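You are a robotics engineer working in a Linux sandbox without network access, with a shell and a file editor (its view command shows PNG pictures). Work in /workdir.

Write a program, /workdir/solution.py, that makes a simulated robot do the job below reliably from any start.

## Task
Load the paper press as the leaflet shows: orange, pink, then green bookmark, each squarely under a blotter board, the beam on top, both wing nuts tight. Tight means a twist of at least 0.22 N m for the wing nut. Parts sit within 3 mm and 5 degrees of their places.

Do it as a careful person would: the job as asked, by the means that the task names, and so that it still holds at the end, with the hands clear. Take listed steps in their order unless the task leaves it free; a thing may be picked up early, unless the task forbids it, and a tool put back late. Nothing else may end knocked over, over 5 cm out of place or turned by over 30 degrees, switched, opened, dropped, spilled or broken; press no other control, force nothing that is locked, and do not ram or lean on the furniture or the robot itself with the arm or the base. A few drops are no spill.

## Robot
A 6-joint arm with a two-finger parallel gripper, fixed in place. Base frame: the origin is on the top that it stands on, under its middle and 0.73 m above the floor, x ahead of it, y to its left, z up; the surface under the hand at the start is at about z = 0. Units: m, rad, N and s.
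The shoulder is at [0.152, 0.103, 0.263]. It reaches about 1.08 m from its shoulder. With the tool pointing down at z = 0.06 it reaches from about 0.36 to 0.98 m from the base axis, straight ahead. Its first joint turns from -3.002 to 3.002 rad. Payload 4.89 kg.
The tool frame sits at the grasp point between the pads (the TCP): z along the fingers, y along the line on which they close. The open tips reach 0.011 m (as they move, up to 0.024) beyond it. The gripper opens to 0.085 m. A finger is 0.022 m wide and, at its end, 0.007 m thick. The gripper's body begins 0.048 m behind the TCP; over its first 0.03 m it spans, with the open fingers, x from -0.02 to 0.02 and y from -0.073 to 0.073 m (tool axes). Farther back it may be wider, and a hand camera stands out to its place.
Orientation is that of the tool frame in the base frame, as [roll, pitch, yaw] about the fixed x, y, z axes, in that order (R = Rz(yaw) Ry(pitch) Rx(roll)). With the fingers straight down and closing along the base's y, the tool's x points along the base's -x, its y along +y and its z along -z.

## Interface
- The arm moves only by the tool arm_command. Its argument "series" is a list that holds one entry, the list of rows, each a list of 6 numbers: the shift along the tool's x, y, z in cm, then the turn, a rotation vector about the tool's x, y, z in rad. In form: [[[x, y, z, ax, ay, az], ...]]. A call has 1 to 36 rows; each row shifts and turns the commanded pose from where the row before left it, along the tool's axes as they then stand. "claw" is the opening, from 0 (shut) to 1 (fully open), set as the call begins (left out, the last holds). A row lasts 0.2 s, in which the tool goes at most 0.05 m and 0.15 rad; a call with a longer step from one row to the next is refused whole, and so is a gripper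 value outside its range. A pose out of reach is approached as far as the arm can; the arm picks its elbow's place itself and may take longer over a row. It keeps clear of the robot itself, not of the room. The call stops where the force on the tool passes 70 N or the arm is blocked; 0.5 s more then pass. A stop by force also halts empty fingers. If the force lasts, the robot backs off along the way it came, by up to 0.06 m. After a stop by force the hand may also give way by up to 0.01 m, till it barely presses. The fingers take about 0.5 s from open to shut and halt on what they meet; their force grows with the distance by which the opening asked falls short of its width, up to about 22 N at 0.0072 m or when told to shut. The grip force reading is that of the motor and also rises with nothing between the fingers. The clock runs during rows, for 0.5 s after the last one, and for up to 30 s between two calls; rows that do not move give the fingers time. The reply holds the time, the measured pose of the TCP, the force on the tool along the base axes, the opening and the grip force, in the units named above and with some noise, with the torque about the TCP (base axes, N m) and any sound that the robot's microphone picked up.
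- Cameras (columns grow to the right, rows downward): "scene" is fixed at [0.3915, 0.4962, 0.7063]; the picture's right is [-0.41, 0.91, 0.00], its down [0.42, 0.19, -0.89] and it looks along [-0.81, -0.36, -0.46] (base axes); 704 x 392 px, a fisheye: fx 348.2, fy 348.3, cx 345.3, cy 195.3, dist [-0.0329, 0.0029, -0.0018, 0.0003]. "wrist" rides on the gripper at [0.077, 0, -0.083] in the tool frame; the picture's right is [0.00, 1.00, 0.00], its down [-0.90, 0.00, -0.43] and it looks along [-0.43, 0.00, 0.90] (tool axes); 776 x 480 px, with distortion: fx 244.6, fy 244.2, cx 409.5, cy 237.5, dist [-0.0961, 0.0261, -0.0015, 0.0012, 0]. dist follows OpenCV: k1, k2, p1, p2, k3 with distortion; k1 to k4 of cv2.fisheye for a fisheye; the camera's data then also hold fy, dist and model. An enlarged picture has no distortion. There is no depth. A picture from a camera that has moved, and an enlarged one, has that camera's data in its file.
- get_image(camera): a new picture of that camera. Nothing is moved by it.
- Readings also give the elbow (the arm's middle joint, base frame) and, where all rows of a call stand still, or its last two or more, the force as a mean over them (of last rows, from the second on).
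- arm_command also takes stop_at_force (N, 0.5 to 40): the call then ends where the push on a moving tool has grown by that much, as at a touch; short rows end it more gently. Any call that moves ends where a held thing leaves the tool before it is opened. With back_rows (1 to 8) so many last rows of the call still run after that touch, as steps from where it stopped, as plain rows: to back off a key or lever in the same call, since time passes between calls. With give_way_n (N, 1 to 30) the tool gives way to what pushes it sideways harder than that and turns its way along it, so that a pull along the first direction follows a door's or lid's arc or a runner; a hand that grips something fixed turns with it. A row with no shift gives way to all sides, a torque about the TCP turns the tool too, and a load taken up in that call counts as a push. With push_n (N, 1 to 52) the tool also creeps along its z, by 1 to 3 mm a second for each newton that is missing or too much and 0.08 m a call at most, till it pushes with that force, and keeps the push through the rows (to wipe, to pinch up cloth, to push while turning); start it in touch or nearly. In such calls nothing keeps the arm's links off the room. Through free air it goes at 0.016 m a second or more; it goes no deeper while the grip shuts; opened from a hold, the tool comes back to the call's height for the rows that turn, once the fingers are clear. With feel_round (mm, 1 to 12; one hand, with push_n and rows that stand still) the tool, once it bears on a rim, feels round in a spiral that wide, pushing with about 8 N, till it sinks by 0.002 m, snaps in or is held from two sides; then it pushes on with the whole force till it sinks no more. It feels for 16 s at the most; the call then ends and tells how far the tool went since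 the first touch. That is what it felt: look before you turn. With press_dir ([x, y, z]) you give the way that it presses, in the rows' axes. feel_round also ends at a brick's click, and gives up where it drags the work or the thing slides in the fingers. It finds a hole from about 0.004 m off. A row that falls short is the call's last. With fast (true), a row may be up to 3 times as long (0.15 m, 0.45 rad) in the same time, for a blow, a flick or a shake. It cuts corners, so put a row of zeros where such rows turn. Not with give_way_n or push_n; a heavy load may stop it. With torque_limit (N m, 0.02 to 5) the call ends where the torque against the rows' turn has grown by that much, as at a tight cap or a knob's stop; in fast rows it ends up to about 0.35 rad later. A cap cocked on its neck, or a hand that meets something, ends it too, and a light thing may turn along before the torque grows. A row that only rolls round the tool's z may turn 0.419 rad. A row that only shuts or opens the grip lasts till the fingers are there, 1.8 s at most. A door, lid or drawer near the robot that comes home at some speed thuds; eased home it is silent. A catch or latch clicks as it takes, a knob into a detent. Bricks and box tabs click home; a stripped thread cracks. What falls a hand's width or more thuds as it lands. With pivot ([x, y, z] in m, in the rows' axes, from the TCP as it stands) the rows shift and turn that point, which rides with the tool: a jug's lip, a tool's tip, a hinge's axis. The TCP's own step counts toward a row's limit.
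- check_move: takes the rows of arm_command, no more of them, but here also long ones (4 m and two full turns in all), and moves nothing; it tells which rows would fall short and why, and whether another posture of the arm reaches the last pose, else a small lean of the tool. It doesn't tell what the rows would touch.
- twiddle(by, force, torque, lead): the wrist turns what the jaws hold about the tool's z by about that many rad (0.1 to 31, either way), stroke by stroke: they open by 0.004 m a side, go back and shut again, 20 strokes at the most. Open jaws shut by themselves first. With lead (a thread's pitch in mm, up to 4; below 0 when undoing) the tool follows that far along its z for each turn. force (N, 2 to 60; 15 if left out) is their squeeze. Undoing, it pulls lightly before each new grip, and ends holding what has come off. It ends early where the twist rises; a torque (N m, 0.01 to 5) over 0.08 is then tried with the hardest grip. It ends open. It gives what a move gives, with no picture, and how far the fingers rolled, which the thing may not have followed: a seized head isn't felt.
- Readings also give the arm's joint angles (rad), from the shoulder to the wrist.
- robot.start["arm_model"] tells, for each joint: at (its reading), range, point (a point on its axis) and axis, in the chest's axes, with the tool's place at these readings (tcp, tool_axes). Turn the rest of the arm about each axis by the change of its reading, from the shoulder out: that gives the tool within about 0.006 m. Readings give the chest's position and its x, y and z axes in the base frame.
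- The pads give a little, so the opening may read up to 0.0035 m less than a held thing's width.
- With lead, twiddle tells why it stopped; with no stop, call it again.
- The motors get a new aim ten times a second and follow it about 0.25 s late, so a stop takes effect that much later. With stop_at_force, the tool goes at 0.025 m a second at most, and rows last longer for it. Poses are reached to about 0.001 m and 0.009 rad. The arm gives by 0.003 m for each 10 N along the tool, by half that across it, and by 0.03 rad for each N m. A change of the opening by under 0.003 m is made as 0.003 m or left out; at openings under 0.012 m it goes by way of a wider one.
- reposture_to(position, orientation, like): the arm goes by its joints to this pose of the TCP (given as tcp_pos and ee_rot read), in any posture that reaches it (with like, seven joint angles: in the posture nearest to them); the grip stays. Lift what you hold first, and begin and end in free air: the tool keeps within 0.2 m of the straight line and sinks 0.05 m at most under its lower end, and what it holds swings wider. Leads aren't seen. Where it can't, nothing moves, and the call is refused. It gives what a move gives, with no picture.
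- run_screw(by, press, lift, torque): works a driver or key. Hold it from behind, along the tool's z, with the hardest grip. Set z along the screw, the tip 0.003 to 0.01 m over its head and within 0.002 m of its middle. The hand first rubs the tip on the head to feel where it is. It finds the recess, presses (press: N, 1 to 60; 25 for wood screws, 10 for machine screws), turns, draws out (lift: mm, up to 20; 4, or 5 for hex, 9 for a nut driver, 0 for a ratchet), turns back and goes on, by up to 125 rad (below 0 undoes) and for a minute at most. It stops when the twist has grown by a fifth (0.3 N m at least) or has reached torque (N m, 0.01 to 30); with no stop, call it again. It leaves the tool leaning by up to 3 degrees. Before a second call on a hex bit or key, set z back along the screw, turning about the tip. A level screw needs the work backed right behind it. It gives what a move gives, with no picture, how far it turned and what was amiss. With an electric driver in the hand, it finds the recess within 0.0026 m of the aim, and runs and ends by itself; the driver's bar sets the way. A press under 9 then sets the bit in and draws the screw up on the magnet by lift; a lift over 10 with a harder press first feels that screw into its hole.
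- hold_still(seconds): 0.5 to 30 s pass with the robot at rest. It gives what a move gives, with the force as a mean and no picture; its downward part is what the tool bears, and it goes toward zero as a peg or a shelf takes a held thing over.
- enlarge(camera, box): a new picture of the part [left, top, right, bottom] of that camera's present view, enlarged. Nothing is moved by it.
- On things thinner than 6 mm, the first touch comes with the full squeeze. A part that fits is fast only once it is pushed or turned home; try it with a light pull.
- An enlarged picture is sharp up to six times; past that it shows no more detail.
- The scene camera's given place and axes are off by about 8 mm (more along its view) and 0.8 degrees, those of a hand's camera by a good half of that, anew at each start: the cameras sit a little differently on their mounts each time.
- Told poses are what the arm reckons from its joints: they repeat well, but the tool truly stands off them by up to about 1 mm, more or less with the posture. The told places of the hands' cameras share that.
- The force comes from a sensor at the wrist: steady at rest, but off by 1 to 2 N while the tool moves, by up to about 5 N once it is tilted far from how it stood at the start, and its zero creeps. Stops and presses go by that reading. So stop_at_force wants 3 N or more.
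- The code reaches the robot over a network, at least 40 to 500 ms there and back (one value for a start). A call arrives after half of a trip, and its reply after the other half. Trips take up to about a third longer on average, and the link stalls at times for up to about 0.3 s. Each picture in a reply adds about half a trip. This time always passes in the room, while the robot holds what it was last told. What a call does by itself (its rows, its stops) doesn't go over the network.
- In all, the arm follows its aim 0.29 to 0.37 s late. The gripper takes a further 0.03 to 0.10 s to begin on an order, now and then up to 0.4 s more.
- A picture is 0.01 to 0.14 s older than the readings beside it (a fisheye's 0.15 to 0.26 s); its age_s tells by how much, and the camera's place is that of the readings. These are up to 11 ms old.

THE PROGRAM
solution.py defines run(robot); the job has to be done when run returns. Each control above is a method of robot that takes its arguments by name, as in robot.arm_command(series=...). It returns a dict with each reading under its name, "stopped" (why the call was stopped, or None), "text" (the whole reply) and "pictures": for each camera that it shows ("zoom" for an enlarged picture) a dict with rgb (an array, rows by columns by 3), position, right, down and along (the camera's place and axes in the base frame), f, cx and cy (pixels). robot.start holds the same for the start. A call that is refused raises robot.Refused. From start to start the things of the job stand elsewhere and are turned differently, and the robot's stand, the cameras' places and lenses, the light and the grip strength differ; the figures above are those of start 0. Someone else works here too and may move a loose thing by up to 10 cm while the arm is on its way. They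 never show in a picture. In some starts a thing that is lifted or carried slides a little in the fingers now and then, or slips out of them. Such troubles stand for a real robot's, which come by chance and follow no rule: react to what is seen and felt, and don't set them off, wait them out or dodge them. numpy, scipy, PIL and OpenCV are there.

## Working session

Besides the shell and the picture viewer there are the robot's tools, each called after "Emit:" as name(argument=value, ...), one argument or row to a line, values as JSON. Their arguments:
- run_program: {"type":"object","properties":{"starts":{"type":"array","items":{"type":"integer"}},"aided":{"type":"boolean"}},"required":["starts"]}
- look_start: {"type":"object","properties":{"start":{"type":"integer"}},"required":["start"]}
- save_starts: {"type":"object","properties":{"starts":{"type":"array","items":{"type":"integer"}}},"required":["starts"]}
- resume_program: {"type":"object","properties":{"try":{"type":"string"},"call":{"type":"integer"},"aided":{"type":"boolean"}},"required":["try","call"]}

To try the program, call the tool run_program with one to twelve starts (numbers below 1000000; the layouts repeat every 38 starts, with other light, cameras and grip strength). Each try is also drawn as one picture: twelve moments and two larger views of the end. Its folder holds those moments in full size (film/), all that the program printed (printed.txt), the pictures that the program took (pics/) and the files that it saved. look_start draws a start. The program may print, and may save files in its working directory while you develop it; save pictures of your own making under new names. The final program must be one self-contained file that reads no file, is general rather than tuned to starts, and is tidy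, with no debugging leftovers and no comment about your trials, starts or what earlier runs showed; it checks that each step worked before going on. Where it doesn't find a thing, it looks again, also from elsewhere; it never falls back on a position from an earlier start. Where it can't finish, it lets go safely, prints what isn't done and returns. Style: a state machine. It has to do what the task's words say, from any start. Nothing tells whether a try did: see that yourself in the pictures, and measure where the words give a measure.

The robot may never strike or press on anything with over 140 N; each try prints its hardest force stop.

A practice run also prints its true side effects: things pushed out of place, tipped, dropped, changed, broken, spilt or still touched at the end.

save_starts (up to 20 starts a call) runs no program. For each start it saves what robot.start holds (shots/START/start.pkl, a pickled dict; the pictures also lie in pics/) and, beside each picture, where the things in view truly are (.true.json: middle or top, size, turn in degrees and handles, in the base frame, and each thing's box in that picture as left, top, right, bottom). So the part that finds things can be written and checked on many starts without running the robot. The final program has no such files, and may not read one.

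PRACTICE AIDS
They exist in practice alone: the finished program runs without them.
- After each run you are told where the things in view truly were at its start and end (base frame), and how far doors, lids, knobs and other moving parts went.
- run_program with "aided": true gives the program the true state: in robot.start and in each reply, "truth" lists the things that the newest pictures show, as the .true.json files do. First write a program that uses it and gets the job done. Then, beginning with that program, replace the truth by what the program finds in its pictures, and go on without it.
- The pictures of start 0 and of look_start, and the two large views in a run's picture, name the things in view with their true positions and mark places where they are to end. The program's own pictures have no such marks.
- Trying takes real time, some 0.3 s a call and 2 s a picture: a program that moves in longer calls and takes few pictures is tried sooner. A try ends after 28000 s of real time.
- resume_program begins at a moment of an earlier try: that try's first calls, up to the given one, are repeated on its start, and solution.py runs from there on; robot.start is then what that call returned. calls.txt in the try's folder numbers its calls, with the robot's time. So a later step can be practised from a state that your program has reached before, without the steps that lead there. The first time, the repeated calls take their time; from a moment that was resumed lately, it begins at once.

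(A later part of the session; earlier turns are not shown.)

```bash
cd /workdir && cat src/30_nuts.py src/40_arm.py
```

```text
# ---------------------------------------------------------------- finding wing nuts

def nut_pieces():
    """The corners of the nut's three convex pieces: the hub and the two wings."""
    angles = np.arange(28) * np.pi / 14
    hub = [(r * np.cos(a), r * np.sin(a), z) for a in angles for r, z in ((HUB_R, 0), (HUB_R - 0.0003, HUB_H))]
    wings = [[(side * x, y, z) for x, z in WING for y in (-WING_T / 2, WING_T / 2)] for side in (-1, 1)]
    return [np.array(piece) for piece in (hub, *wings)]


NUT_PIECES = nut_pieces()
NUT_POINTS = np.vstack(NUT_PIECES)


class NutOutline:
    """The edge model of a nut: its silhouette, which depends on the view."""

    @staticmethod
    def seen_in(view, frame):
        scale = view.focal[0] * MM / apply(inverse(view.frame), frame[:3, 3])[2]
        corners = [view.project(apply(frame, piece)).astype(np.float32) for piece in NUT_PIECES]
        orders = [cv2.convexHull(c, returnPoints=False).ravel() for c in corners]
        points, normals, groups = [], [], []
        for k, (piece, flat, order) in enumerate(zip(NUT_PIECES, corners, orders)):
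            ring = np.append(order, order[0])
            runs = np.diff(flat[ring], axis=0)
            ends = np.append(0, np.cumsum(np.linalg.norm(runs, axis=1)))
            for at in np.arange(0.3 * scale, ends[-1], 1.2 * scale):
                i = np.searchsorted(ends, at) - 1
                share = (at - ends[i]) / (ends[i + 1] - ends[i])
                pixel = flat[ring[i]] + share * runs[i]
                if all(cv2.pointPolygonTest(corners[j][orders[j]], tuple(map(float, pixel)), True) < -0.7 * scale
                       for j in range(3) if j != k):
                    normal = unit(runs[i][::-1] * (1, -1))
                    points.append(piece[ring[i]] * (1 - share) + piece[ring[i + 1]] * share)
                    normals.append(normal * np.sign(normal @ (pixel - flat.mean(0))))
                    groups.append(k)
        points, normals = np.array(points), np.array(normals)
        return (points, view.project(apply(frame, points)), normals, np.full(len(points), scale),
                0.3 * scale * normals[:, ::-1] * (1, -1), np.full(len(points), STEP), np.array(groups))


def brass_map(view, scale):
    """How much each pixel looks like a nut (0 to 1): brass, or a small glare beside brass.
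    scale gives the pixels for each mm."""
    rgb = cv2.GaussianBlur(view.rgb, (0, 0), np.clip(0.2 * scale, 0.7, 1.3))
    red, green, blue = np.moveaxis(view.colour(rgb), -1, 0)
    yellow = np.minimum(2 * green - red - blue, 0.6 * (red - blue))
    brass = np.clip((yellow - 0.13) / 0.2, 0, 1) * np.clip((0.62 - (red - green)) / 0.08, 0, 1)
    brass[view.hidden > 0] = 0
    glare = np.clip((rgb[..., :2].min(2) - 228) / 12, 0, 1) * (rgb[..., 2] <= rgb[..., 0] + 4)
    count, labels, stats, _ = cv2.connectedComponentsWithStats((glare > 0).astype(np.uint8))
    beside = np.bincount(labels[cv2.dilate(brass, np.ones((5, 5))) > 0.7], minlength=count) > 0
    keep = beside & (stats[:, cv2.CC_STAT_AREA] < 520 * scale ** 2)
    return np.maximum(brass, glare * keep[labels]).astype(np.float32)


def brass_spots(view, middle, half, height):
    """Places where the picture shows a patch of brass of about a nut's size, the best first."""
    scale = view.focal[0] * MM / (view.frame[2, 3] - height)
    _, seen, points = view.from_above(middle, half, height, 0.002)
    brass = cv2.GaussianBlur(brass_map(view, scale), (0, 0), max(scale, 0.5))
    patch = view.sample(brass, view.project(points)) * seen
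    area, wider = (4 * cv2.boxFilter(patch, -1, (n, n), normalize=False) for n in (19, 33))      # in square mm
    density = cv2.GaussianBlur(patch, (0, 0), 5)
    merit = np.minimum(area, 400) - 1.5 * (wider - area)
    peaks = (density == cv2.dilate(density, np.ones((15, 15)))) & (area > 60) & (area < 750) & (merit > -150)
    return list(points[peaks][np.argsort(-merit[peaks])][:6])


class NutView:
    """A close picture reduced to the nut that lies nearest to a place."""

    def __init__(self, view, place):
        self.scale = view.focal[0] * MM / apply(inverse(view.frame), place)[2]
        brass = brass_map(view, self.scale)
        gap = np.ones((int(1.2 * self.scale) | 1,) * 2, np.uint8)
        joined = cv2.morphologyEx((brass > 0.5).astype(np.uint8), cv2.MORPH_CLOSE, gap)
        _, labels, stats, centres = cv2.connectedComponentsWithStats(joined)
        away = np.linalg.norm(centres - view.project(place), axis=1) / self.scale
        area = stats[:, cv2.CC_STAT_AREA] / self.scale ** 2
        merit = np.where((area > 40) & (area < 1300), area.clip(0, 300) - 8 * away, -np.inf)
        merit[0] = -np.inf
        self.valid = np.isfinite(merit.max())
        best = merit.argmax()
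        near = (np.linalg.norm(centres - centres[best], axis=1) < 18 * self.scale) & (area > 10) & (area < 1300)
        near[0] = False
        self.mask = near[labels].astype(np.uint8)
        self.view = copy.copy(view)
        self.view.rgb = np.dstack([200 * np.maximum(brass, cv2.erode(joined, np.ones((3, 3))))] * 3)
        self.shrink = min(1.0, 1.5 / self.scale)
        self.small, self.blind = (cv2.resize(m, None, fx=self.shrink, fy=self.shrink, interpolation=cv2.INTER_AREA) > 0
                                  for m in (self.mask, view.hidden))
        self.centre = np.argwhere(self.mask)[:, ::-1].mean(0) if self.valid else None

    def overlap(self, frame, centred=False):
        """The share of the silhouette of a nut at this pose that matches the picture."""
        drawn = np.zeros(self.small.shape, np.uint8)
        pixels = self.view.project(apply(frame, NUT_POINTS))
        if centred:
            pixels += self.centre - self.view.project(apply(frame, NUT_MIDDLE))
        corners = np.round(((pixels + 0.5) * self.shrink - 0.5) * 16).astype(np.int32)
        for piece in np.split(corners, np.cumsum([len(p) for p in NUT_PIECES])[:-1]):
            cv2.fillConvexPoly(drawn, cv2.convexHull(piece), 1, shift=4)
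        drawn = (drawn > 0) & ~self.blind
        return (drawn & self.small).sum() / max((drawn | self.small).sum(), 1)


NUT_FREE = (0.01, 0.01, 0.01, 0.4, 0.4, 0.4)


def fit_nut(close, seeds, freedom=NUT_FREE, reaches=(4, 3, 2, 1.5, 1, 0.7)):
    """The best fit of a nut to close pictures from these seeds, or None."""
    views = [c.view for c in close]
    fits = [Fit(views, NutOutline, seed, freedom, reaches) for seed in seeds]
    for fit in fits:
        fit.overlap = np.mean([c.overlap(fit.frame) for c in close])
    best = max(fits, key=lambda fit: fit.score + fit.overlap)
    return best if best.score > 0.55 and best.overlap > 0.55 else None


def find_nut(views, place):
    """The nut that two or more close pictures show near a place, however it lies."""
    close = [c for c in (NutView(view, place) for view in views) if c.valid]
    if len(close) < 2:
        return None
    place = place + robust_solve(
        lambda x: np.concatenate([c.view.project(place + x) - c.centre for c in close]), [0.03] * 3, 1e4)
    guesses = []
    for tilt, spins in ((0, [0]), (30, [0, 45, 90, 135]), (60, [0, 30, 60, 90, 120, 150]),
                        (90, [-45, -22, 0, 22, 45, 90]), (120, [-25, 0, 25, 90]), (150, [0, 90]), (180, [0])):
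        for spin in np.radians(spins):
            for yaw in np.radians(np.arange(0, 360 if tilt % 180 else 180, 15)):
                rotation = turn(Z * yaw) @ turn(X * np.radians(tilt)) @ turn(Z * spin)
                guesses.append(pose(place - rotation @ NUT_MIDDLE, rotation))
    merits = [sum(c.overlap(guess, centred=True) for c in close) for guess in guesses]
    return fit_nut(close, [guesses[i] for i in np.argsort(merits)[-8:]])


# ---------------------------------------------------------------- the arm

class Setback(Exception):
    """A step did not work out; the state machine decides what follows."""


def heading_and_swing(frame):
    """Splits a tool pose into the heading of its x and its lean away from straight down."""
    heading = np.arctan2(frame[1, 0] + frame[0, 1], frame[0, 0] - frame[1, 1])
    return heading, rotvec_of(pointing_down(heading).T @ frame[:3, :3])


class Arm:
    """Moves the tool, works the gripper and takes pictures with the hand camera."""

    def __init__(self, robot):
        self.robot, self.camera = robot, Camera()
        self.note(robot.start)
        self.aim = self.tool
        model = robot.start["arm_model"]
        self.post = np.array(model["point"][0][:2])
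        self.shoulder_height = robot.start["chest position"][2]
        self.side_offset = np.dot(model["axis"][1], np.subtract(model["tcp"], model["point"][0]))
        self.roll_zero = 0.0
        self.roll_zero = self.roll - self.roll_at(self.tool)
        self.first_view = self.view_of(robot.start)

    def note(self, reply):
        roll, pitch, yaw = reply["ee_rot"]
        self.tool = pose(reply["tcp_pos"], turn(Z * yaw) @ turn(Y * pitch) @ turn(X * roll))
        self.opening, self.squeeze = reply["gripper_width"], reply["grip_force"]
        self.force, self.torque = np.array(reply["ft_force"]), np.array(reply["wrist_torque"])
        self.roll, self.stopped, self.text = reply["joint angles"][-1], reply["stopped"], reply["text"]

    def roll_at(self, frame):
        """About where the last joint stands with the tool at this pose."""
        wrist = apply(frame, (0, 0, -WRIST_BACK))[:2] - self.post
        bearing = np.arctan2(wrist[1], wrist[0]) - np.arcsin(min(self.side_offset / np.linalg.norm(wrist), 1))
        return wrap(bearing - heading_and_swing(frame)[0] + self.roll_zero)

    def rows(self, start, target, step=0.045, turn_step=0.14):
        """Rows along a straight line; the tool turns the way round that its last joint allows."""
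        (heading, swing), (last_heading, last_swing) = heading_and_swing(start), heading_and_swing(target)
        unrolled = self.roll_at(start) - self.roll_at(target)
        spin = unrolled + wrap(last_heading - heading - unrolled)
        shift = target[:3, 3] - start[:3, 3]
        count = int(np.ceil(max(np.linalg.norm(shift) / step,
                                (abs(spin) + np.linalg.norm(last_swing - swing)) / turn_step, 1)))
        frames = [pose(start[:3, 3] + t * shift,
                       pointing_down(heading + t * spin) @ turn(swing + t * (last_swing - swing)))
                  for t in np.linspace(0, 1, count + 1)]
        return [change_between(a, b) for a, b in zip(frames, frames[1:])]

    def path(self, targets, *limits):
        return [row for a, b in zip((self.aim, *targets), targets) for row in self.rows(a, b, *limits)]

    @staticmethod
    def series(rows):
        return [np.round(np.multiply(rows, (100, 100, 100, 1, 1, 1)), 6).tolist()]

    def command(self, rows, opening=None, **options):
        """Runs rows (in m and rad); tells whether they ran to their end."""
        if opening is not None:
            options["claw"] = float(np.clip(opening / FULL_OPENING, 0, 1))
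        for first in range(0, len(rows), 36):
            part = rows[first:first + 36]
            self.note(self.robot.arm_command(series=self.series(part), **options))
            for row in part:
                self.aim = nudged(self.aim, row)
            # The joints settle in small steps, so small errors are only partly believed.
            shift, twist = np.split(change_between(self.aim, self.tool), 2)
            self.aim = nudged(self.aim, [*shift * (0.7 if np.linalg.norm(shift) < 0.0015 else 1),
                                         *twist * (0.25 if np.linalg.norm(twist) < 0.014 else 1)])
            if self.stopped or "out of reach" in self.text:
                return False
        return True

    def go(self, *targets, step=0.045, **options):
        return self.command(self.path(targets, step) + [STILL], **options)

    def reaches(self, *targets):
        """Whether the arm can go through these poses, asked without moving."""
        return "fall short" not in self.robot.check_move(series=self.series(self.path(targets, 0.2, 0.4)))["text"]

    def is_at(self, target, tolerance):
        shift, twist = np.split(change_between(self.tool, target), 2)
        return np.linalg.norm(shift) < tolerance and np.linalg.norm(twist) < 0.007 + 3 * tolerance

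    def move(self, *targets, tolerance=0.003, **options):
        """Goes through free air and corrects until the last pose is met."""
        for _ in range(4):
            if not self.go(*targets, **options) and self.stopped:
                raise Setback(self.stopped.split(";")[0])
            targets = targets[-1:]
            if self.is_at(targets[0], tolerance):
                return
        if not self.is_at(targets[0], 0.004):
            raise Setback("a pose was not reached")

    def travel(self, target, **options):
        """Goes up, across above the studs, and down to a pose."""
        height = max(CLEAR_HEIGHT, min(self.tool[2, 3], target[2, 3]))
        over = [self.within_reach(shifted(frame, Z * (height - frame[2, 3])))
                for frame in (self.tool, target) if frame[2, 3] < height - 0.005]
        self.move(*over, target, **options)

    def feel(self, target, force=5.0, step=0.004):
        """Goes slowly toward a pose; tells whether something was touched on the way."""
        self.go(target, step=step, stop_at_force=force)
        if "left the tool" in self.text:
            raise Setback("the part left the fingers")
        return bool(self.stopped)

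    def within_reach(self, frame):
        """The pose, moved in or out where the wrist would be too far from the post or too near."""
        wrist = apply(frame, (0, 0, -WRIST_BACK)) - (*self.post, self.shoulder_height)
        radius = np.linalg.norm(wrist[:2])
        farthest = 0.1 + np.sqrt(0.79 ** 2 - wrist[2] ** 2)
        return shifted(frame, unit(wrist * (1, 1, 0)) * (np.clip(radius, 0.295, farthest) - radius))

    def grip(self, opening):
        self.command([STILL] * 3, opening)

    def view_of(self, reply):
        pictures = reply["pictures"]
        return View(pictures.get("zoom") or pictures["wrist"], self.camera, self.tool, self.opening)

    def look(self):
        return self.view_of(self.robot.get_image(camera="wrist"))

    def zoom(self, points):
        """An enlarged picture that holds these points."""
        then = self.first_view
        pixels = then.project(apply(then.tool @ inverse(self.tool), points))
        limit = np.array(then.rgb.shape[1::-1]) - 1
        low, high = np.clip(pixels.min(0) - 4, 0, limit - 80), np.clip(pixels.max(0) + 4, 80, limit)
        spare = np.maximum(80 - (high - low), 0) / 2
        box = np.concatenate([np.maximum(low - spare, 0), np.minimum(high + spare, limit)])
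        return self.view_of(self.robot.enlarge(camera="wrist", box=[int(v) for v in box]))
```

```bash
cd /workdir && cat src/50_plan.py src/60_job.py
```

```text
# ---------------------------------------------------------------- room for the hand

CAMERA_BOX = ((0.03, -0.024, -0.125), (0.095, 0.024, -0.078))
WRIST_BOXES = [((-0.04, -0.04, -0.19), (0.04, 0.04, -0.15)), ((-0.055, -0.055, -0.29), (0.055, 0.055, -0.19))]
BACK_LIMIT = (pose((0.455, 0, 0), turn(Y * 0.35)), (0, -2, -0.1), (0.2, 2, 0.29))      # keeps off the leaflet's slope
TIP_FLAT = np.array([0, 0, 0.0155])         # midway between the flats on a nut's wing tips
NUT_SPAN, NUT_OPENING = 0.041, 0.049
STANDING_LEAN = -1.2                        # the tool's lean as it stands a nut on the table
FALLS_UPRIGHT = 0.62                        # a nut let go at up to this tilt drops onto its hub


def box_surface(low, high, spacing):
    axes = [np.linspace(a, b, int(np.ceil((b - a) / spacing)) + 1) for a, b in zip(low, high)]
    points = np.stack(np.meshgrid(*axes), -1).reshape(-1, 3)
    return points[(np.isclose(points, low) | np.isclose(points, high)).any(1)]


def hand_points(opening):
    boxes = hand_boxes(opening) + [CAMERA_BOX] + WRIST_BOXES
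    return np.vstack([box_surface(low, high, 0.003 if high[2] > 0 else 0.007 if high[2] > -0.09 else 0.015)
                      for low, high in boxes])


NUT_HAND = hand_points(NUT_OPENING)


def clearance(points, boxes):
    """The least distance from the points to the boxes (frame, low corner, high corner)."""
    least = np.inf
    for frame, low, high in boxes:
        local = apply(inverse(frame), points)
        beyond = np.maximum(low - local, local - high)
        least = min(least, (np.linalg.norm(np.maximum(beyond, 0), axis=1) + np.minimum(beyond.max(1), 0)).min())
    return least


def box_under(frame, kind, margin=0.0):
    """A flat part with all that is under it."""
    low, high = part_box(kind)
    return frame, (low[0], low[1] - margin, -0.2), (high[0], high[1] + margin, 0)


def post_box(frame, x, y, radius, top):
    return frame, (x - radius, y - radius, -0.05), (x + radius, y + radius, top)


def nut_box(place):
    return pose(place), (-0.022, -0.022, -0.03), (0.022, 0.022, 0.013)


def nut_floor(nut):
    return apply(nut, NUT_POINTS)[:, 2].min()


def nut_grips(nut, obstacles):
    """Tool poses that take a nut from wing tip to wing tip without touching anything else,
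    the best first.  A lying nut is best taken with the camera on the side of its wings."""
    upright, floor = tilt_of(nut) < 0.6, nut_floor(nut)
    flats = apply(nut, TIP_FLAT + np.outer((-1, 1), X) * NUT_SPAN / 2)
    grips = []
    for side in (1, -1):
        heading = yaw_of(nut) + side * np.pi / 2
        wing_side = np.sign(pointing_down(heading)[:, 0] @ nut[:3, 2])
        for lean in (0, 0.2, -0.2, 0.35, -0.35):
            axes = pointing_down(heading, lean)
            for slide in (0, -0.003, 0.003, -0.006, 0.006):
                for bite in (0.008, 0.005):
                    grip = pose(flats.mean(0) + axes @ (slide, 0, bite - finger_reach(NUT_SPAN)), axes)
                    lowest = apply(grip, [(x, 0, finger_reach(NUT_SPAN)) for x in (-0.011, 0.011)])[:, 2].min()
                    grip = shifted(grip, Z * max(floor + 0.0006 - lowest, 0))
                    overlap = finger_reach(NUT_SPAN) - apply(inverse(grip), flats)[:, 2].max()
                    room = min(clearance(apply(shifted(grip, -axes[:, 2] * back), NUT_HAND), obstacles)
                               for back in (0, 0.02))
                    if overlap < 0.0005 or room < 0.0005:
                        continue
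                    merit = 400 * min(room, 0.004) + 150 * min(overlap, 0.008)
                    if upright:
                        merit -= 10 * abs(lean) + 100 * abs(slide)
                    else:
                        left_over = np.arccos(np.clip(nut[:3, 2] @ axes @ pointing_down(0, STANDING_LEAN)[2], -1, 1))
                        merit += 2 * (left_over < FALLS_UPRIGHT) - 2 * abs(lean) - 60 * abs(slide - 0.003 * wing_side)
                    grips.append((merit, grip))
    return [grip for _, grip in sorted(grips, key=lambda item: -item[0])]


# ---------------------------------------------------------------- the job

WORK_MIDDLE = np.array([0.24, -0.53, 0.0])
LOOKOUTS = ((0, 0), (0, 0.25), (0, -0.28), (-0.25, -0.05), (-0.2, -0.3))       # about that middle
TIP_DEPTH = {"board": 0.007, "beam": 0.013, **dict.fromkeys(BOOKMARKS, 0.0045)}


class Job:
    def __init__(self, robot):
        self.arm = Arm(robot)
        self.press = None           # the base's top face
        self.layers = 0             # how many parts of STACK lie in the press
        self.overviews = []
        self.part = None            # where the next part lies
        self.held = None            # a held part's pose in the tool frame

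    # ---- looking

    @property
    def kind(self):
        return STACK[self.layers]

    def seat(self, layers, lift=0.0):
        """Where the top face of so many layers belongs."""
        return self.press @ pose((0, 0, stack_height(layers) + lift))

    def overview(self, index):
        """A picture from one of the lookouts, taken once until forgotten."""
        while len(self.overviews) <= index:
            middle = WORK_MIDDLE + (*LOOKOUTS[len(self.overviews)], 0)
            self.arm.travel(self.arm.within_reach(pose(middle + (0.09, 0, 0.33), pointing_down(np.pi, -0.4))),
                            opening=FULL_OPENING)
            self.overviews.append((self.arm.zoom(middle + box_corners((-0.24, -0.26, 0), (0.24, 0.26, 0))), middle))
        return self.overviews[index]

    def sightings(self, kind, heights):
        """Places of a kind of part, from one lookout after another."""
        for index in range(len(LOOKOUTS)):
            view, middle = self.overview(index)
            yield from find_parts(view, kind, middle, (0.24, 0.3), heights)

    def hover(self, frame, **options):
        """Puts the camera over a flat part."""
        level = flat_pose(frame[:3, 3], yaw_of(frame))
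        target = level @ pose((-0.012, 0, max(0.115, 0.14 - frame[2, 3])), pointing_down(0))
        self.arm.travel(self.arm.within_reach(target), **options)

    def press_points(self):
        studs = box_corners((-0.105, -0.01, STUD_TOP), (0.105, 0.01, STUD_TOP))
        return np.vstack([around(self.press, "base", 0.006), apply(self.press, studs)])

    def follow_press(self, view, least=0.0):
        """Takes the press's pose from a picture, where it differs by more than least."""
        fit = Fit([view], MODEL["press"], self.press, LYING, (3, 1.5, 1))
        if fit.score < 0.45 or (fit.sides > 0.4).sum() < 3:
            return False
        if np.abs(apply(fit.frame, STUDS) - apply(self.press, STUDS)).max() > least:
            self.press = fit.frame
        return True

    def check_press(self, beside=False):
        """Measures the press anew, from beside it while a held part would hide it."""
        for _ in range(3):
            place = (-0.012, 0.105, 0.11) if beside else (-0.012, 0, 0.125)
            self.arm.travel(self.press @ pose(place, pointing_down(0)), step=0.035)
            view = self.arm.zoom(self.press_points())
            if self.follow_press(view, 0.0012 if beside else 0):
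                return view
            wide = self.arm.look()
            fits = [Fit([wide], MODEL["press"], same_way_round(seed), LYING)
                    for seed in search(wide, MODEL["press"], self.press[:3, 3], 0.14, self.press[2, 3], 8)]
            self.press = max(fits, key=lambda fit: fit.score * fit.seen ** 0.5).frame
        raise Setback("the press is not to be seen")

    def inspect(self, kind, guess):
        """The pose of a loose part at or near a guess, from close above it; None if it is not there."""
        for _ in range(4):
            self.hover(guess, opening=SIZE[kind][1] + 0.016)
            view = self.arm.zoom(around(guess, kind, 0.014))
            fit = fit_part(view, kind, guess)
            if convincing(kind, view, fit) and apart(fit.frame, guess) < 0.012:
                return fit.frame
            heights = {round(guess[2, 3], 3), SIZE[kind][2]}
            found = [frame for frame in find_parts(self.arm.look(), kind, guess[:3, 3], 0.16, heights)
                     if self.is_loose(kind, frame)]
            if not found:
                return None
            guess = min(found, key=lambda frame: apart(frame, guess))
        return None

    def is_loose(self, kind, frame):
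        """False for the press itself and for the boards that are already in it."""
        return kind != "board" or apart(frame, self.press) > 0.02 or (
            frame[2, 3] > self.seat(self.layers)[2, 3] + 0.005)

    def measure_held(self):
        """Finds how the held flat part sits in the fingers."""
        guess = self.arm.tool @ self.held
        view = self.arm.zoom(around(guess, self.kind, 0.008))
        changes = [(slide, 0, 0, 0, pitch, 0) for pitch in (0, -0.08, 0.08, -0.2, 0.2) for slide in (0, -0.008, 0.008)]
        best = None
        for change in changes:
            fit = Fit([view], MODEL[self.kind], nudged(guess, np.array(change)), HELD, (5, 3, 3, 1.5, 1))
            if best is None or fit.score > best.score:
                best = fit
            if best.score > 0.85 and best.sides.min() > 0.4:
                break
        if best.score < 0.55:
            raise Setback(f"the {self.kind} is not seen in the fingers")
        before, self.held = self.held, inverse(self.arm.tool) @ best.frame
        return np.abs(apply(before, STUDS * (1, 1, 0)) - apply(self.held, STUDS * (1, 1, 0))).max()

    # ---- states

    def find_press(self):
        arm = self.arm
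        arm.move(arm.within_reach(shifted(arm.tool, Z * max(0.35 - arm.tool[2, 3], 0))))
        arm.move(pose(WORK_MIDDLE + (0.1, 0, 0.38), pointing_down(np.pi, -0.4)), opening=FULL_OPENING)
        arm.camera.cast = colour_cast(arm.look(), WORK_MIDDLE)
        self.overviews = []
        for self.press in self.sightings("base", [SIZE["base"][2]]):
            self.press[2, 3] = SIZE["base"][2]
            views = []
            for *place, heading, lean in ((0, -0.08, 0.14, 0, 0), (0, 0.1, 0.14, 0, 0), (-0.03, 0, 0.14, np.pi / 2, 0),
                                          (0.02, 0, 0.2, 0, -0.4), (0, 0, 0.14, -np.pi / 2, 0), (-0.01, 0, 0.12, 0, 0)):
                arm.travel(self.press @ pose(place, pointing_down(heading, lean)))
                views.append(arm.zoom(self.press_points()))
            self.press = calibrate(arm.camera, views, self.press)
            if self.press is not None and self.follow_press(views[-1]):
                return self.find_part
        raise Setback("the press was not found")

    def find_part(self):
        kind = self.kind
        thickness = SIZE[kind][2]
        for guess in self.sightings(kind, [thickness + 0.012]):
            if self.is_loose(kind, guess):
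                self.part = self.inspect(kind, guess)
                if self.part is not None:
                    return self.take_part
        raise Setback(f"the {kind} was not found")

    def grips_for(self, kind):
        """Tool poses on a flat part, the best first; the later ones serve at the ends of the arm's reach."""
        height = finger_reach(SIZE[kind][1]) - TIP_DEPTH[kind]
        easier = np.sign(self.part[:2, 0] @ self.part[:2, 3]) * (1 if np.linalg.norm(self.part[:2, 3]) < 0.6 else -1)
        for lean in (0, 0.07, 0.14):
            for along in (0, 0.025, 0.066) if kind in BOOKMARKS else (0, 0.02, 0.035):
                yield self.part @ pose((easier * along, 0, height), pointing_down(0, easier * lean))

    def take_part(self):
        arm, kind = self.arm, self.kind
        width = SIZE[kind][1]
        grip = next((g for g in self.grips_for(kind)
                     if arm.reaches(arm.within_reach(shifted(g, 0.1 * Z)), shifted(g, 0.04 * Z), shifted(g, -0.003 * Z))), None)
        if grip is None:
            raise Setback(f"the {kind} is out of reach")
        arm.travel(arm.within_reach(shifted(grip, 0.1 * Z)), opening=width + 0.010)
        arm.move(shifted(grip, 0.04 * Z), shifted(grip, (TIP_DEPTH[kind] + 0.008) * Z), step=0.03, tolerance=0.0012)
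        if arm.feel(grip):
            raise Setback(f"the fingers came down on something at the {kind}")
        arm.grip(width - 0.004 if kind in BOOKMARKS else 0)
        if abs(arm.opening - width + 0.0015) > 0.003 or arm.squeeze < 3:
            raise Setback(f"the fingers did not get the {kind}")
        self.held = inverse(arm.tool) @ self.part
        arm.move(shifted(arm.tool, 0.02 * Z), step=0.007)
        arm.move(shifted(arm.tool, 0.02 * Z), arm.within_reach(shifted(arm.tool, 0.09 * Z)), step=0.025)
        return self.lay_part

    def align(self, lift, step):
        """Brings the held part that far over its seat, and again if it sits otherwise in the fingers."""
        for _ in range(3):
            self.arm.move(self.seat(self.layers + 1, lift) @ inverse(self.held), step=step, tolerance=0.0006)
            if self.measure_held() < 0.0007:
                return

    def lay_part(self):
        arm, kind = self.arm, self.kind
        self.check_press(beside=True)
        self.measure_held()
        over_studs = STUD_TOP - stack_height(self.layers)
        arm.travel(self.seat(self.layers + 1, over_studs + 0.02) @ inverse(self.held), step=0.03)
        if kind in BOOKMARKS:
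            self.align(0.010, 0.015)
        else:
            self.align(over_studs + 0.004, 0.01)
            caught = arm.feel(self.seat(self.layers + 1, over_studs - 0.006) @ inverse(self.held), 3.5, 0.002)
            if caught or self.measure_held() > 0.002:
                raise Setback(f"the {kind} caught on a stud")
        seated = self.seat(self.layers + 1) @ inverse(self.held)
        arm.feel(shifted(seated, -0.002 * Z), 4)
        if arm.tool[2, 3] - seated[2, 3] > (0.005 if kind in BOOKMARKS else 0.003):
            raise Setback(f"the {kind} did not go down")
        arm.command([(0, 0, -0.0005, 0, 0, 0)])
        arm.grip(SIZE[kind][1] + 0.014)
        self.held = None
        return self.check_layer

    def check_layer(self):
        view = self.check_press()
        fit = fit_part(view, self.kind, self.seat(self.layers + 1))
        error = inverse(self.seat(self.layers + 1)) @ fit.frame
        print(self.kind, np.round(error[:3, 3] * 1e3, 1), np.round(np.degrees(yaw_of(error)), 2), fit.score)
        self.layers += 1
        return self.find_part if self.layers < len(STACK) else None


def run(robot):
    job = Job(robot)
    state = job.find_press
    while state:
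        state = state()
```

```bash
cd /workdir && cat build.py dev/trace.py dev/lib.py dev/show.py dev/sub.py dev/t_plan.py; python tab.py; ls runs dev
```

```text
"""build.py [extra.py] : solution.py = src/*.py (+ a test driver)"""
import sys,glob
s=''.join(open(f).read() for f in sorted(glob.glob('/workdir/src/*.py')))
for f in sys.argv[1:]: s+='\n\n'+open(f).read()
open('/workdir/solution.py','w').write(s)
compile(s,'solution.py','exec')
print(len(s.splitlines()),'lines')
# ---- dev tracing (not part of the final program)
import pickle as _pk, time as _t, traceback as _tb
_LOG=open('log.txt','w'); _SHOTS=[]
np.set_printoptions(precision=2,suppress=True,linewidth=200)
def _log(*a): print(*a,file=_LOG,flush=True)
def _fr(f): return '(%.1f %.1f %.1f|%.1f %.1f %.1f)'%(*(f[:3,3]*1e3),*np.degrees(rotvec_of(f[:3,:3] if f[2,2]>-.2 else f[:3,:3]@np.diag([1.,-1,-1]))))
def _sh(v):
    if isinstance(v,np.ndarray) and v.shape==(4,4): return _fr(v)
    if isinstance(v,(float,np.floating)): return '%.4f'%v
    if isinstance(v,(list,tuple)): return '['+' '.join(_sh(x) for x in v[:6])+']'
    if isinstance(v,Fit): return 'Fit%s s%.2f seen%.2f %s'%(_fr(v.frame),v.score,v.seen,v.sides)
    if callable(v): return getattr(v,'__name__','fn')
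    return str(v)[:60] if isinstance(v,(str,int,bool,np.ndarray,np.bool_,type(None))) else type(v).__name__
_note=Arm.note; _N=[0,0.]
def _note2(s,r):
    _note(s,r); _N[1]=r['time_s']
    extra=[l for l in r['text'].split('\n') if l.split(':')[0] not in ('time_s','tcp_pos','ee_rot','ft_force','wrist_torque','gripper_width','grip_force','joint angles','elbow','chest position','chest axes',"joints allow a turn about the tool's z of")]
    _log('      #%d t%.1f %s w%.1f g%.1f F%s Tz%.3f q6 %.2f %s'%(_N[0],r['time_s'],_fr(s.tool),s.opening*1e3,s.squeeze,s.force,s.torque[2],s.roll,' / '.join(extra)))
Arm.note=_note2
_vo=Arm.view_of
def _vo2(s,r):
    v=_vo(s,r); p=r['pictures'].get('zoom') or r['pictures']['wrist']; v.index=len(_SHOTS)
    _SHOTS.append(dict(pic={**p,'rgb':cv2.imencode('.png',np.asarray(p['rgb']))[1]},tool=s.tool.copy(),w=s.opening,mount=s.camera.mount.copy(),cast=s.camera.cast.copy(),truth=r.get('truth'),call=_N[0]))
    _log('      #%d picture %d'%(_N[0],v.index)); return v
Arm.view_of=_vo2
def _wrap(owner,name):
    f=getattr(owner,name) if not isinstance(owner,dict) else owner[name]
    def g(*a,**k):
        if not isinstance(owner,dict) and name not in _QUIET: _log('>',name,*[_sh(x) for x in a[1:]])
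        t0=_t.process_time()
        try: r=f(*a,**k)
        except Setback as e: _log('  !',name,'SETBACK',e); raise
        x=''
        if name=='measure_held': x=_fr(a[0].held)
        if name=='follow_press': x=_fr(a[0].press)
        _log('  <',name,_sh(r),x,'(%.1fs)'%(_t.process_time()-t0)); return r
    g.__name__=name
    if isinstance(owner,dict): owner[name]=g
    else: setattr(owner,name,g)
_QUIET=('measure_held','follow_press')
for _n,_f in list(vars(Job).items()):
    if callable(_f) and not _n.startswith('_') and _n not in ('seat','press_points','sightings','is_loose','grips_for','hover','overview','obstacles','stud','over_stud'): _wrap(Job,_n)
for _n in ('find_parts','calibrate','find_nut','fit_nut','brass_spots'): _wrap(globals(),_n)
class _Count:
    def __init__(s,r): s._r=r; s.start=r.start; s.Refused=r.Refused
    def __getattr__(s,n):
        def f(**k): _N[0]+=1; return getattr(s._r,n)(**k)
        return f
_run=run
def run(robot):
    try: _run(_Count(robot))
    except Exception: _log(_tb.format_exc()); print(_tb.format_exc()[-700:])
    finally: _pk.dump(_SHOTS,open('shots.pkl','wb'))
import sys,glob,pickle,time
sys.path.insert(0,'/workdir/dev')
for _f in sorted(glob.glob('/workdir/src/*.py')): exec(compile(open(_f).read(),_f,'exec'))
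from mont import mont,pic
np.set_printoptions(precision=2,suppress=True,linewidth=170)
def mkview(r,cam): return View(pic(r),cam,pose(*r['tool']),r.get('w',.085))
def draw(view,fits,scale=1):
    im=cv2.resize(np.clip(view.rgb,0,255).astype(np.uint8),None,fx=scale,fy=scale)
    for f in fits:
        for m in f.matches:
            if m.view is view:
                u=view.project(apply(f.frame,m.points));ag=m.agree(f.frame)
                for p,a,v in zip(u,ag,m.visible): cv2.circle(im,tuple(np.round((p+.5)*scale-.5).astype(int)),1,(0,255,0) if a else (255,0,0) if v else (0,0,255),-1)
    return im
def data():
    for f in sorted(glob.glob('/workdir/runs/012_*/shots.pkl')): yield int(f.split('start')[1].split('/')[0]),pickle.load(open(f,'rb'))
NAME={'press base':'base','blotter board':'board','press beam':'beam','beam rest':'beam rest','orange bookmark':'orange','pink bookmark':'pink','green bookmark':'green'}
def truth(T,kind):
    return [flat_pose([*t['centre'][:2],{'base':.03,'beam rest':.008}.get(kind,t['foot_top_z'][1])],np.radians(t['yaw'])) for t in T if NAME.get(t['name'])==kind]
def shots(run):
    """views of a traced run"""
    S=pickle.load(open(glob.glob(f'/workdir/runs/{run}')[0]+'/shots.pkl','rb')); out=[]
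    for s in S:
        cam=Camera(); cam.mount,cam.cast=s['mount'],s['cast']
        v=View({**s['pic'],'rgb':cv2.imdecode(s['pic']['rgb'],1)},cam,s['tool'],s['w']); v.truth=s['truth']; v.call=s['call']; v.w=s['w']; out.append(v)
    return out
def F6(x,y,z,a,b,c): return pose(np.array([x,y,z])/1e3,turn(np.radians([a,b,c])))
exec(open('/workdir/dev/lib.py').read())
V=shots(sys.argv[1]); I=[int(i) for i in sys.argv[4:]]
mont([V[i].rgb for i in I],int(sys.argv[2]),'/workdir/pics/m.png',float(sys.argv[3]),I)
def sub(p,*pairs):
    p='/workdir/'+p; s=open(p).read()
    for a,b in pairs:
        assert a in s,'MISSING: '+a
        s=s.replace(a,b)
    open(p,'w').write(s)
def between(p,a,b,new):
    """replace from marker a up to (not incl.) marker b"""
    p='/workdir/'+p; s=open(p).read(); i=s.index(a); j=s.index(b,i) if b else len(s)
    open(p,'w').write(s[:i]+new+s[j:])
exec(open('/workdir/dev/lib.py').read())
import json
for s in range(38):
    T={}
    for c in ('scene','wrist'):
        for t in json.load(open(f'/workdir/shots/{s}/pics/000_{c}.true.json'))['things']: T[(t['name'],tuple(t.get('centre',[0])))]=t
    T=list(T.values()); B=truth(T,'base')[0]; beam=same_way_round(truth(T,'beam')[0]); rest=beam@pose((0,.03,-.018))
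    N=[t for t in T if t['name']=='wing nut']
    for i,t in enumerate(N):
        if t['centre'][0]<.14: continue
        line='%d %s '%(s,t['centre'][:2])
        for after in (0,1):
            ob=[box_under(B,'base'),BACK_LIMIT,nut_box(N[1-i]['centre'])]+[post_box(B,x,0,.004,.062) for x in (-.097,.097)]
            if t['centre'][2]<.013: ob.append(box_under(rest,'beam rest'))
            if t['tilt']: ob+=[post_box(rest,x,.028,.0035,.008) for x in (-.05,.05)]
            ob+=[box_under(shifted(f,-Z*SIZE[k][2]*after),k,.014) for k in ('board',*BOOKMARKS) for f in truth(T,k)]
            ob+=[box_under(B@pose((0,0,.03)),'board'),box_under(B@pose((0,0,.048)),'beam')] if after else [box_under(beam,'beam')]
            line+=' | after' if after else ' before'
            for sg in (1,-1):
                R=turn(Z*np.radians(t['yaw']))@turn(X*sg*np.radians(t['tilt'])); nut=pose(np.array(t['centre'])-R@[0,0,.011],R)
                t0=time.time();G=nut_grips(nut,ob)
                line+=' none' if not G else ' %s%.1f'%('W' if G[0][:3,0]@nut[:3,2]>0 else 'h',clearance(apply(G[0],NUT_HAND),ob)*1e3)
        if 'none' in line or 'h' in line: print(line,round(time.time()-t0,1))
print(len(NUT_HAND))
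== 0 [0.5525, -0.258, 0.2765]
   board 208,-827 -88|board 289,-825 -88|board 371,-822 -88|green 222,-288 -78|orange 302,-271 -78|pink 383,-254 -78|base 251,-547 -87|beam 416,-512 -85|leaflet 570,-558 -91|nut 90,-628 -162 t90|nut 352,-668 -85 t90
== 1 [0.4103, -0.2311, 0.2817]
   board 227,-818 -87|board 309,-814 -87|board 391,-811 -87|green 235,-266 -94|orange 317,-272 -94|orange t-shirt 301,53 0|pink 399,-278 -94|base 241,-544 -92|beam 415,-530 -90|leaflet 556,-534 -89|shirt basket 310,50 0|nut 117,-386 -23 t90|nut 144,-603 -23 t90
== 2 [0.4142, -0.2478, 0.3082]
   board 215,-817 -83|board 296,-808 -83|board 378,-798 -83|green 210,-278 -91|orange 292,-280 -91|orange t-shirt 301,53 0|pink 374,-281 -91|base 245,-530 -90|beam 415,-530 -90|leaflet 560,-551 -91|shirt basket 310,50 0|nut 302,-628 91 t90|nut 333,-402 52 t90
== 3 [0.1142, -0.6241, 0.258]
   board 227,-846 -79|board 308,-831 -79|board 388,-816 -79|green 216,-289 -77|orange 296,-270 -77|pink 376,-251 -77|base 246,-530 -87|beam 415,-530 -90|nut 131,-556 4 t90|nut 351,-439 69 t90
== 4 [0.1833, -0.567, 0.3039]
   board 214,-861 -95|board 296,-869 -95|board 377,-877 -95|green 222,-311 -103|orange 302,-330 -103|pink 381,-349 -103|base 241,-599 -90|beam 415,-580 -90|leaflet 571,-580 -91|nut 152,-652 -65 t90|nut 314,-588 103 t90
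== 5 [-0.1775, -0.7554, 0.2766]
   board 224,-803 -82|board 305,-792 -82|board 386,-781 -82|green 210,-277 -87|orange 292,-273 -87|pink 374,-270 -87|base 245,-530 -90|beam 415,-530 -90|nut 159,-495 18 t90|nut 316,-472 -80 t90
== 6 [0.038, -0.4678, 0.3492]
   board 241,-762 -92|board 323,-765 -92|board 405,-768 -92|green 238,-229 -98|orange 319,-240 -98|pink 400,-251 -98|base 245,-480 -90|beam 415,-480 -90|nut 119,-385 102 t90|nut 340,-585 150 t90
== 7 [0.4291, -0.2309, 0.3095]
   board 237,-819 -94|board 319,-824 -94|board 401,-830 -94|green 237,-274 -90|orange 319,-274 -90|orange t-shirt 301,53 0|pink 401,-274 -90|base 245,-530 -90|beam 415,-530 -90|leaflet 562,-530 -89|shirt basket 310,50 0|nut 38,-641 144 t90|nut 118,-581 132 t90
== 8 [0.3964, -0.4065, 0.3124]
   board 234,-772 -92|board 316,-774 -92|board 398,-777 -92|green 242,-237 -86|orange 324,-231 -86|pink 406,-224 -86|base 248,-485 -92|beam 415,-480 -90|leaflet 568,-453 -92|nut 111,-535 155 t90|nut 338,-615 -55 t90
== 9 [0.2439, -0.4982, 0.2971]
   board 237,-793 -96|board 319,-802 -96|board 400,-811 -96|green 207,-289 -87|orange 289,-285 -87|pink 371,-280 -87|base 245,-530 -90|beam 417,-509 -87|leaflet 565,-519 -91|nut 137,-475 -80 t90|nut 324,-525 121 t90
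== 10 [0.3348, -0.3258, 0.2591]
   board 208,-797 -101|board 288,-813 -101|board 369,-829 -101|green 233,-280 -88|orange 315,-277 -88|orange t-shirt 301,53 0|pink 397,-274 -88|base 245,-530 -90|beam 415,-530 -90|leaflet 557,-526 -90|shirt basket 310,50 0|nut 332,-633 14 t90|nut 360,-385 4 t90
== 11 [0.172, -0.4208, 0.3412]
   board 219,-728 -86|board 301,-722 -86|board 383,-716 -86|green 212,-166 -95|orange 294,-173 -95|pink 376,-181 -95|base 256,-440 -89|beam 419,-428 -87|nut 70,-492 -33 t90|nut 135,-447 53 t90
== 12 [0.4575, -0.1925, 0.3206]
   board 245,-715 -89|board 327,-714 -89|board 409,-713 -89|green 208,-191 -86|orange 290,-186 -86|pink 372,-181 -86|base 245,-430 -90|beam 415,-430 -90|leaflet 565,-413 -90|nut 113,-503 173 t90|nut 337,-570 -174
== 13 [0.5868, -0.2057, 0.3061]
   board 239,-741 -89|board 321,-739 -89|board 403,-737 -89|green 220,-227 -85|orange 302,-220 -85|pink 383,-213 -85|base 249,-483 -91|beam 416,-467 -92|leaflet 566,-497 -92|nut 347,-541 91 t90|nut 355,-464 -107 t90
== 14 [0.5267, -0.2486, 0.2679]
   board 212,-873 -95|board 294,-880 -95|board 375,-886 -95|green 227,-330 -94|orange 309,-336 -94|orange t-shirt 301,3 0|pink 390,-342 -94|base 245,-598 -89|beam 415,-580 -90|leaflet 564,-570 -92|shirt basket 310,0 0|nut 352,-552 70 t90|nut 357,-630 -90
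== 15 [-0.1922, -0.7519, 0.3061]
   board 234,-808 -88|board 316,-805 -88|board 397,-802 -88|green 220,-271 -92|orange 301,-274 -92|pink 383,-278 -92|base 245,-530 -90|beam 419,-530 -95|nut 127,-700 166 t90|nut 337,-544 -89 t90
== 16 [-0.0071, -0.4738, 0.324]
   board 234,-731 -91|board 316,-732 -91|board 398,-733 -91|green 240,-189 -88|orange 322,-186 -88|pink 404,-183 -88|base 245,-430 -90|beam 416,-446 -95|nut 139,-496 -105 t90|nut 147,-394 -32 t90
== 17 [0.0311, -0.5939, 0.2779]
   board 221,-819 -93|board 303,-824 -93|board 385,-829 -93|green 234,-293 -86|orange 316,-288 -86|pink 398,-282 -86|base 240,-555 -90|beam 415,-530 -90|nut 33,-631 10 t90|nut 136,-619 -132 t90
== 18 [0.1419, -0.5655, 0.3238]
   board 229,-819 -88|board 311,-817 -88|board 393,-814 -88|green 233,-285 -90|orange 315,-285 -90|pink 397,-285 -90|base 245,-530 -90|beam 417,-520 -88|nut 145,-359 -20 t90|nut 319,-608 -130 t90
== 19 [0.3123, -0.4551, 0.3351]
   board 234,-825 -93|board 316,-829 -93|board 398,-833 -93|green 216,-261 -99|orange 297,-274 -99|pink 378,-287 -99|base 245,-530 -90|beam 415,-530 -90|leaflet 564,-547 -89|nut 340,-396 -19|nut 358,-557 69 t90
== 20 [-0.1181, -0.7674, 0.2656]
   board 231,-796 -91|board 313,-798 -91|board 395,-799 -91|green 210,-296 -82|orange 291,-285 -82|pink 372,-274 -82|base 245,-530 -90|beam 415,-530 -90|nut 107,-638 -21 t90|nut 324,-654 58 t90
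== 21 [0.3118, -0.4484, 0.3286]
   board 204,-816 -83|board 286,-806 -83|board 367,-796 -83|green 239,-268 -99|orange 320,-281 -99|pink 401,-293 -99|base 245,-530 -90|beam 417,-532 -95|leaflet 567,-517 -90|nut 93,-585 -79 t90|nut 326,-473 153 t90
== 22 [0.3955, -0.2951, 0.2972]
   board 242,-771 -87|board 324,-766 -87|board 405,-761 -87|green 216,-212 -97|orange 297,-221 -97|pink 379,-231 -97|base 245,-480 -90|beam 415,-480 -90|leaflet 572,-453 -90|nut 5,-611 -46 t90|nut 335,-368 121 t90
== 23 [0.1678, -0.4287, 0.3026]
   board 220,-831 -88|board 302,-827 -88|board 384,-824 -88|green 237,-282 -85|orange 319,-275 -85|pink 401,-268 -85|base 245,-530 -90|beam 416,-555 -88|nut 328,-414 -26 t90|nut 343,-626 80 t90
== 24 [-0.0385, -0.5592, 0.2772]
   board 233,-805 -90|board 315,-805 -90|board 397,-806 -90|green 217,-284 -86|orange 299,-278 -86|pink 381,-272 -86|base 254,-546 -87|beam 415,-530 -90|nut 149,-434 1 t90|nut 356,-648 -97 t90
== 25 [-0.1545, -0.7601, 0.3234]
   board 208,-815 -91|board 290,-817 -91|board 372,-819 -91|green 216,-289 -88|orange 298,-286 -88|pink 380,-283 -88|base 250,-553 -95|beam 415,-530 -90|nut 337,-488 72 t90|nut 367,-400 86 t90
== 26 [0.3568, -0.3996, 0.248]
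   board 240,-857 -86|board 321,-852 -86|board 403,-847 -86|green 226,-295 -110|orange 303,-323 -110|pink 380,-351 -110|base 251,-594 -92|beam 415,-580 -90|leaflet 563,-605 -90|nut 344,-542 -86 t90|nut 352,-655 14 t90
== 27 [0.4307, -0.3895, 0.2904]
   board 210,-835 -82|board 291,-824 -82|board 373,-813 -82|green 235,-289 -89|orange 317,-288 -89|pink 399,-287 -89|base 249,-551 -97|beam 415,-530 -90|leaflet 566,-537 -93|nut 349,-409 -153 t90|nut 355,-623 -21 t90
== 28 [0.3867, -0.4491, 0.3135]
   board 234,-861 -83|board 315,-851 -83|board 396,-841 -83|green 235,-309 -98|orange 317,-320 -98|pink 398,-331 -98|base 245,-580 -90|beam 415,-580 -90|leaflet 570,-588 -91|nut 144,-535 -141 t90|nut 313,-676 -120 t122
== 29 [-0.1424, -0.7628, 0.2529]
   board 222,-815 -94|board 304,-820 -94|board 386,-826 -94|green 231,-265 -98|orange 312,-277 -98|pink 393,-288 -98|base 243,-551 -89|beam 415,-530 -90|nut 124,-731 89 t90|nut 346,-527 -158 t90
== 30 [0.0844, -0.5047, 0.2535]
   board 206,-858 -84|board 288,-849 -84|board 369,-840 -84|green 224,-326 -92|orange 306,-330 -92|pink 388,-333 -92|base 245,-580 -90|beam 415,-580 -90|nut 135,-507 35 t90|nut 346,-445 -156 t90
== 31 [0.1229, -0.4385, 0.3532]
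   board 222,-791 -82|board 303,-779 -82|board 384,-768 -82|green 239,-230 -91|orange 320,-232 -91|pink 402,-234 -91|base 240,-482 -93|beam 415,-480 -90|nut 329,-622 167 t90|nut 346,-377 -165 t90
== 32 [0.3063, -0.3403, 0.2622]
   board 235,-866 -91|board 317,-867 -91|board 399,-869 -91|green 244,-303 -103|orange 324,-321 -103|orange t-shirt 301,3 0|pink 404,-339 -103|base 245,-580 -90|beam 416,-601 -97|leaflet 570,-550 -90|shirt basket 310,0 0|nut 141,-697 119 t90|nut 329,-710 93 t90
== 33 [0.1929, -0.4381, 0.2805]
   board 213,-833 -82|board 295,-822 -82|board 376,-810 -82|green 217,-275 -90|orange 299,-275 -90|pink 381,-274 -90|base 245,-530 -90|beam 415,-530 -90|leaflet 566,-542 -89|nut 155,-439 -146 t90|nut 324,-411 91 t90
== 34 [0.3139, -0.3261, 0.2561]
   board 248,-741 -88|board 330,-738 -88|board 412,-736 -88|green 240,-228 -91|orange 322,-229 -91|pink 404,-231 -91|base 245,-480 -90|beam 415,-480 -90|leaflet 572,-463 -91|nut 136,-402 100 t90|nut 341,-504 -72 t90
== 35 [0.4827, -0.3639, 0.3529]
   board 242,-865 -91|board 324,-867 -91|board 406,-869 -91|green 233,-335 -90|orange 315,-335 -90|pink 397,-335 -90|base 242,-595 -87|beam 420,-552 -92|leaflet 572,-582 -91|nut 134,-627 -30 t90|nut 142,-496 143 t90
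== 36 [-0.2161, -0.7453, 0.2266]
   board 237,-828 -89|board 319,-826 -89|board 401,-825 -89|green 233,-285 -90|orange 315,-285 -90|pink 397,-285 -90|base 265,-533 -91|beam 417,-546 -92|nut 140,-465 -93 t90|nut 165,-569 123 t90
== 37 [0.348, -0.3453, 0.2954]
   board 241,-725 -96|board 323,-734 -96|board 404,-743 -96|green 210,-199 -83|orange 291,-189 -83|pink 373,-179 -83|base 258,-431 -87|beam 415,-430 -90|leaflet 575,-418 -89|nut 104,-558 17 t90|nut 357,-380 -90
('beam rest', (0.24, 0.11, 0.016))
('blotter board', (0.226, 0.056, 0.008))
('blotter rest', (0.2, 0.24, 0.016))
('bookmark rest', (0.15, 0.24, 0.016))
('green bookmark', (0.15, 0.05, 0.002))
('orange bookmark', (0.15, 0.05, 0.002))
('orange t-shirt', ())
('pink bookmark', (0.15, 0.05, 0.002))
('press base', (0.25, 0.09, 0.092))
('press beam', (0.23, 0.044, 0.018))
('press leaflet', (0.42, 0.193, 0.265))
('shirt basket', (0.3, 0.23, 0.085))
('wing nut', (0.041, 0.018, 0.022))
dev:
base.py
cal.pkl
lib.py
meas.py
meas2.py
meas3.py
mont.py
show.py
sub.py
t_a.py
t_b.py
t_c.py
t_cal.py
t_plan.py
trace.py
x0.npy
x1.npy
x_cal.py
x_reach.py
x_stick.py

runs:
002_start1
004_start0
005_start0
006_start0
007_start10
007_start2
007_start28
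008_start12
008_start13
008_start14
008_start19
008_start22
008_start23
008_start25
008_start3
008_start31
008_start32
008_start37
008_start6
009_start11
010_start11
011_start11
012_start11
012_start12
012_start14
012_start19
012_start2
012_start23
012_start25
012_start28
013_start0
013_start11
014_start0
014_start11
015_start5
```

```bash
cd /workdir && python build.py dev/trace.py && tail -5 solution.py
```

```text
1143 lines
_run=run
def run(robot):
    try: _run(_Count(robot))
    except Exception: _log(_tb.format_exc()); print(_tb.format_exc()[-700:])
    finally: _pk.dump(_SHOTS,open('shots.pkl','wb'))
```

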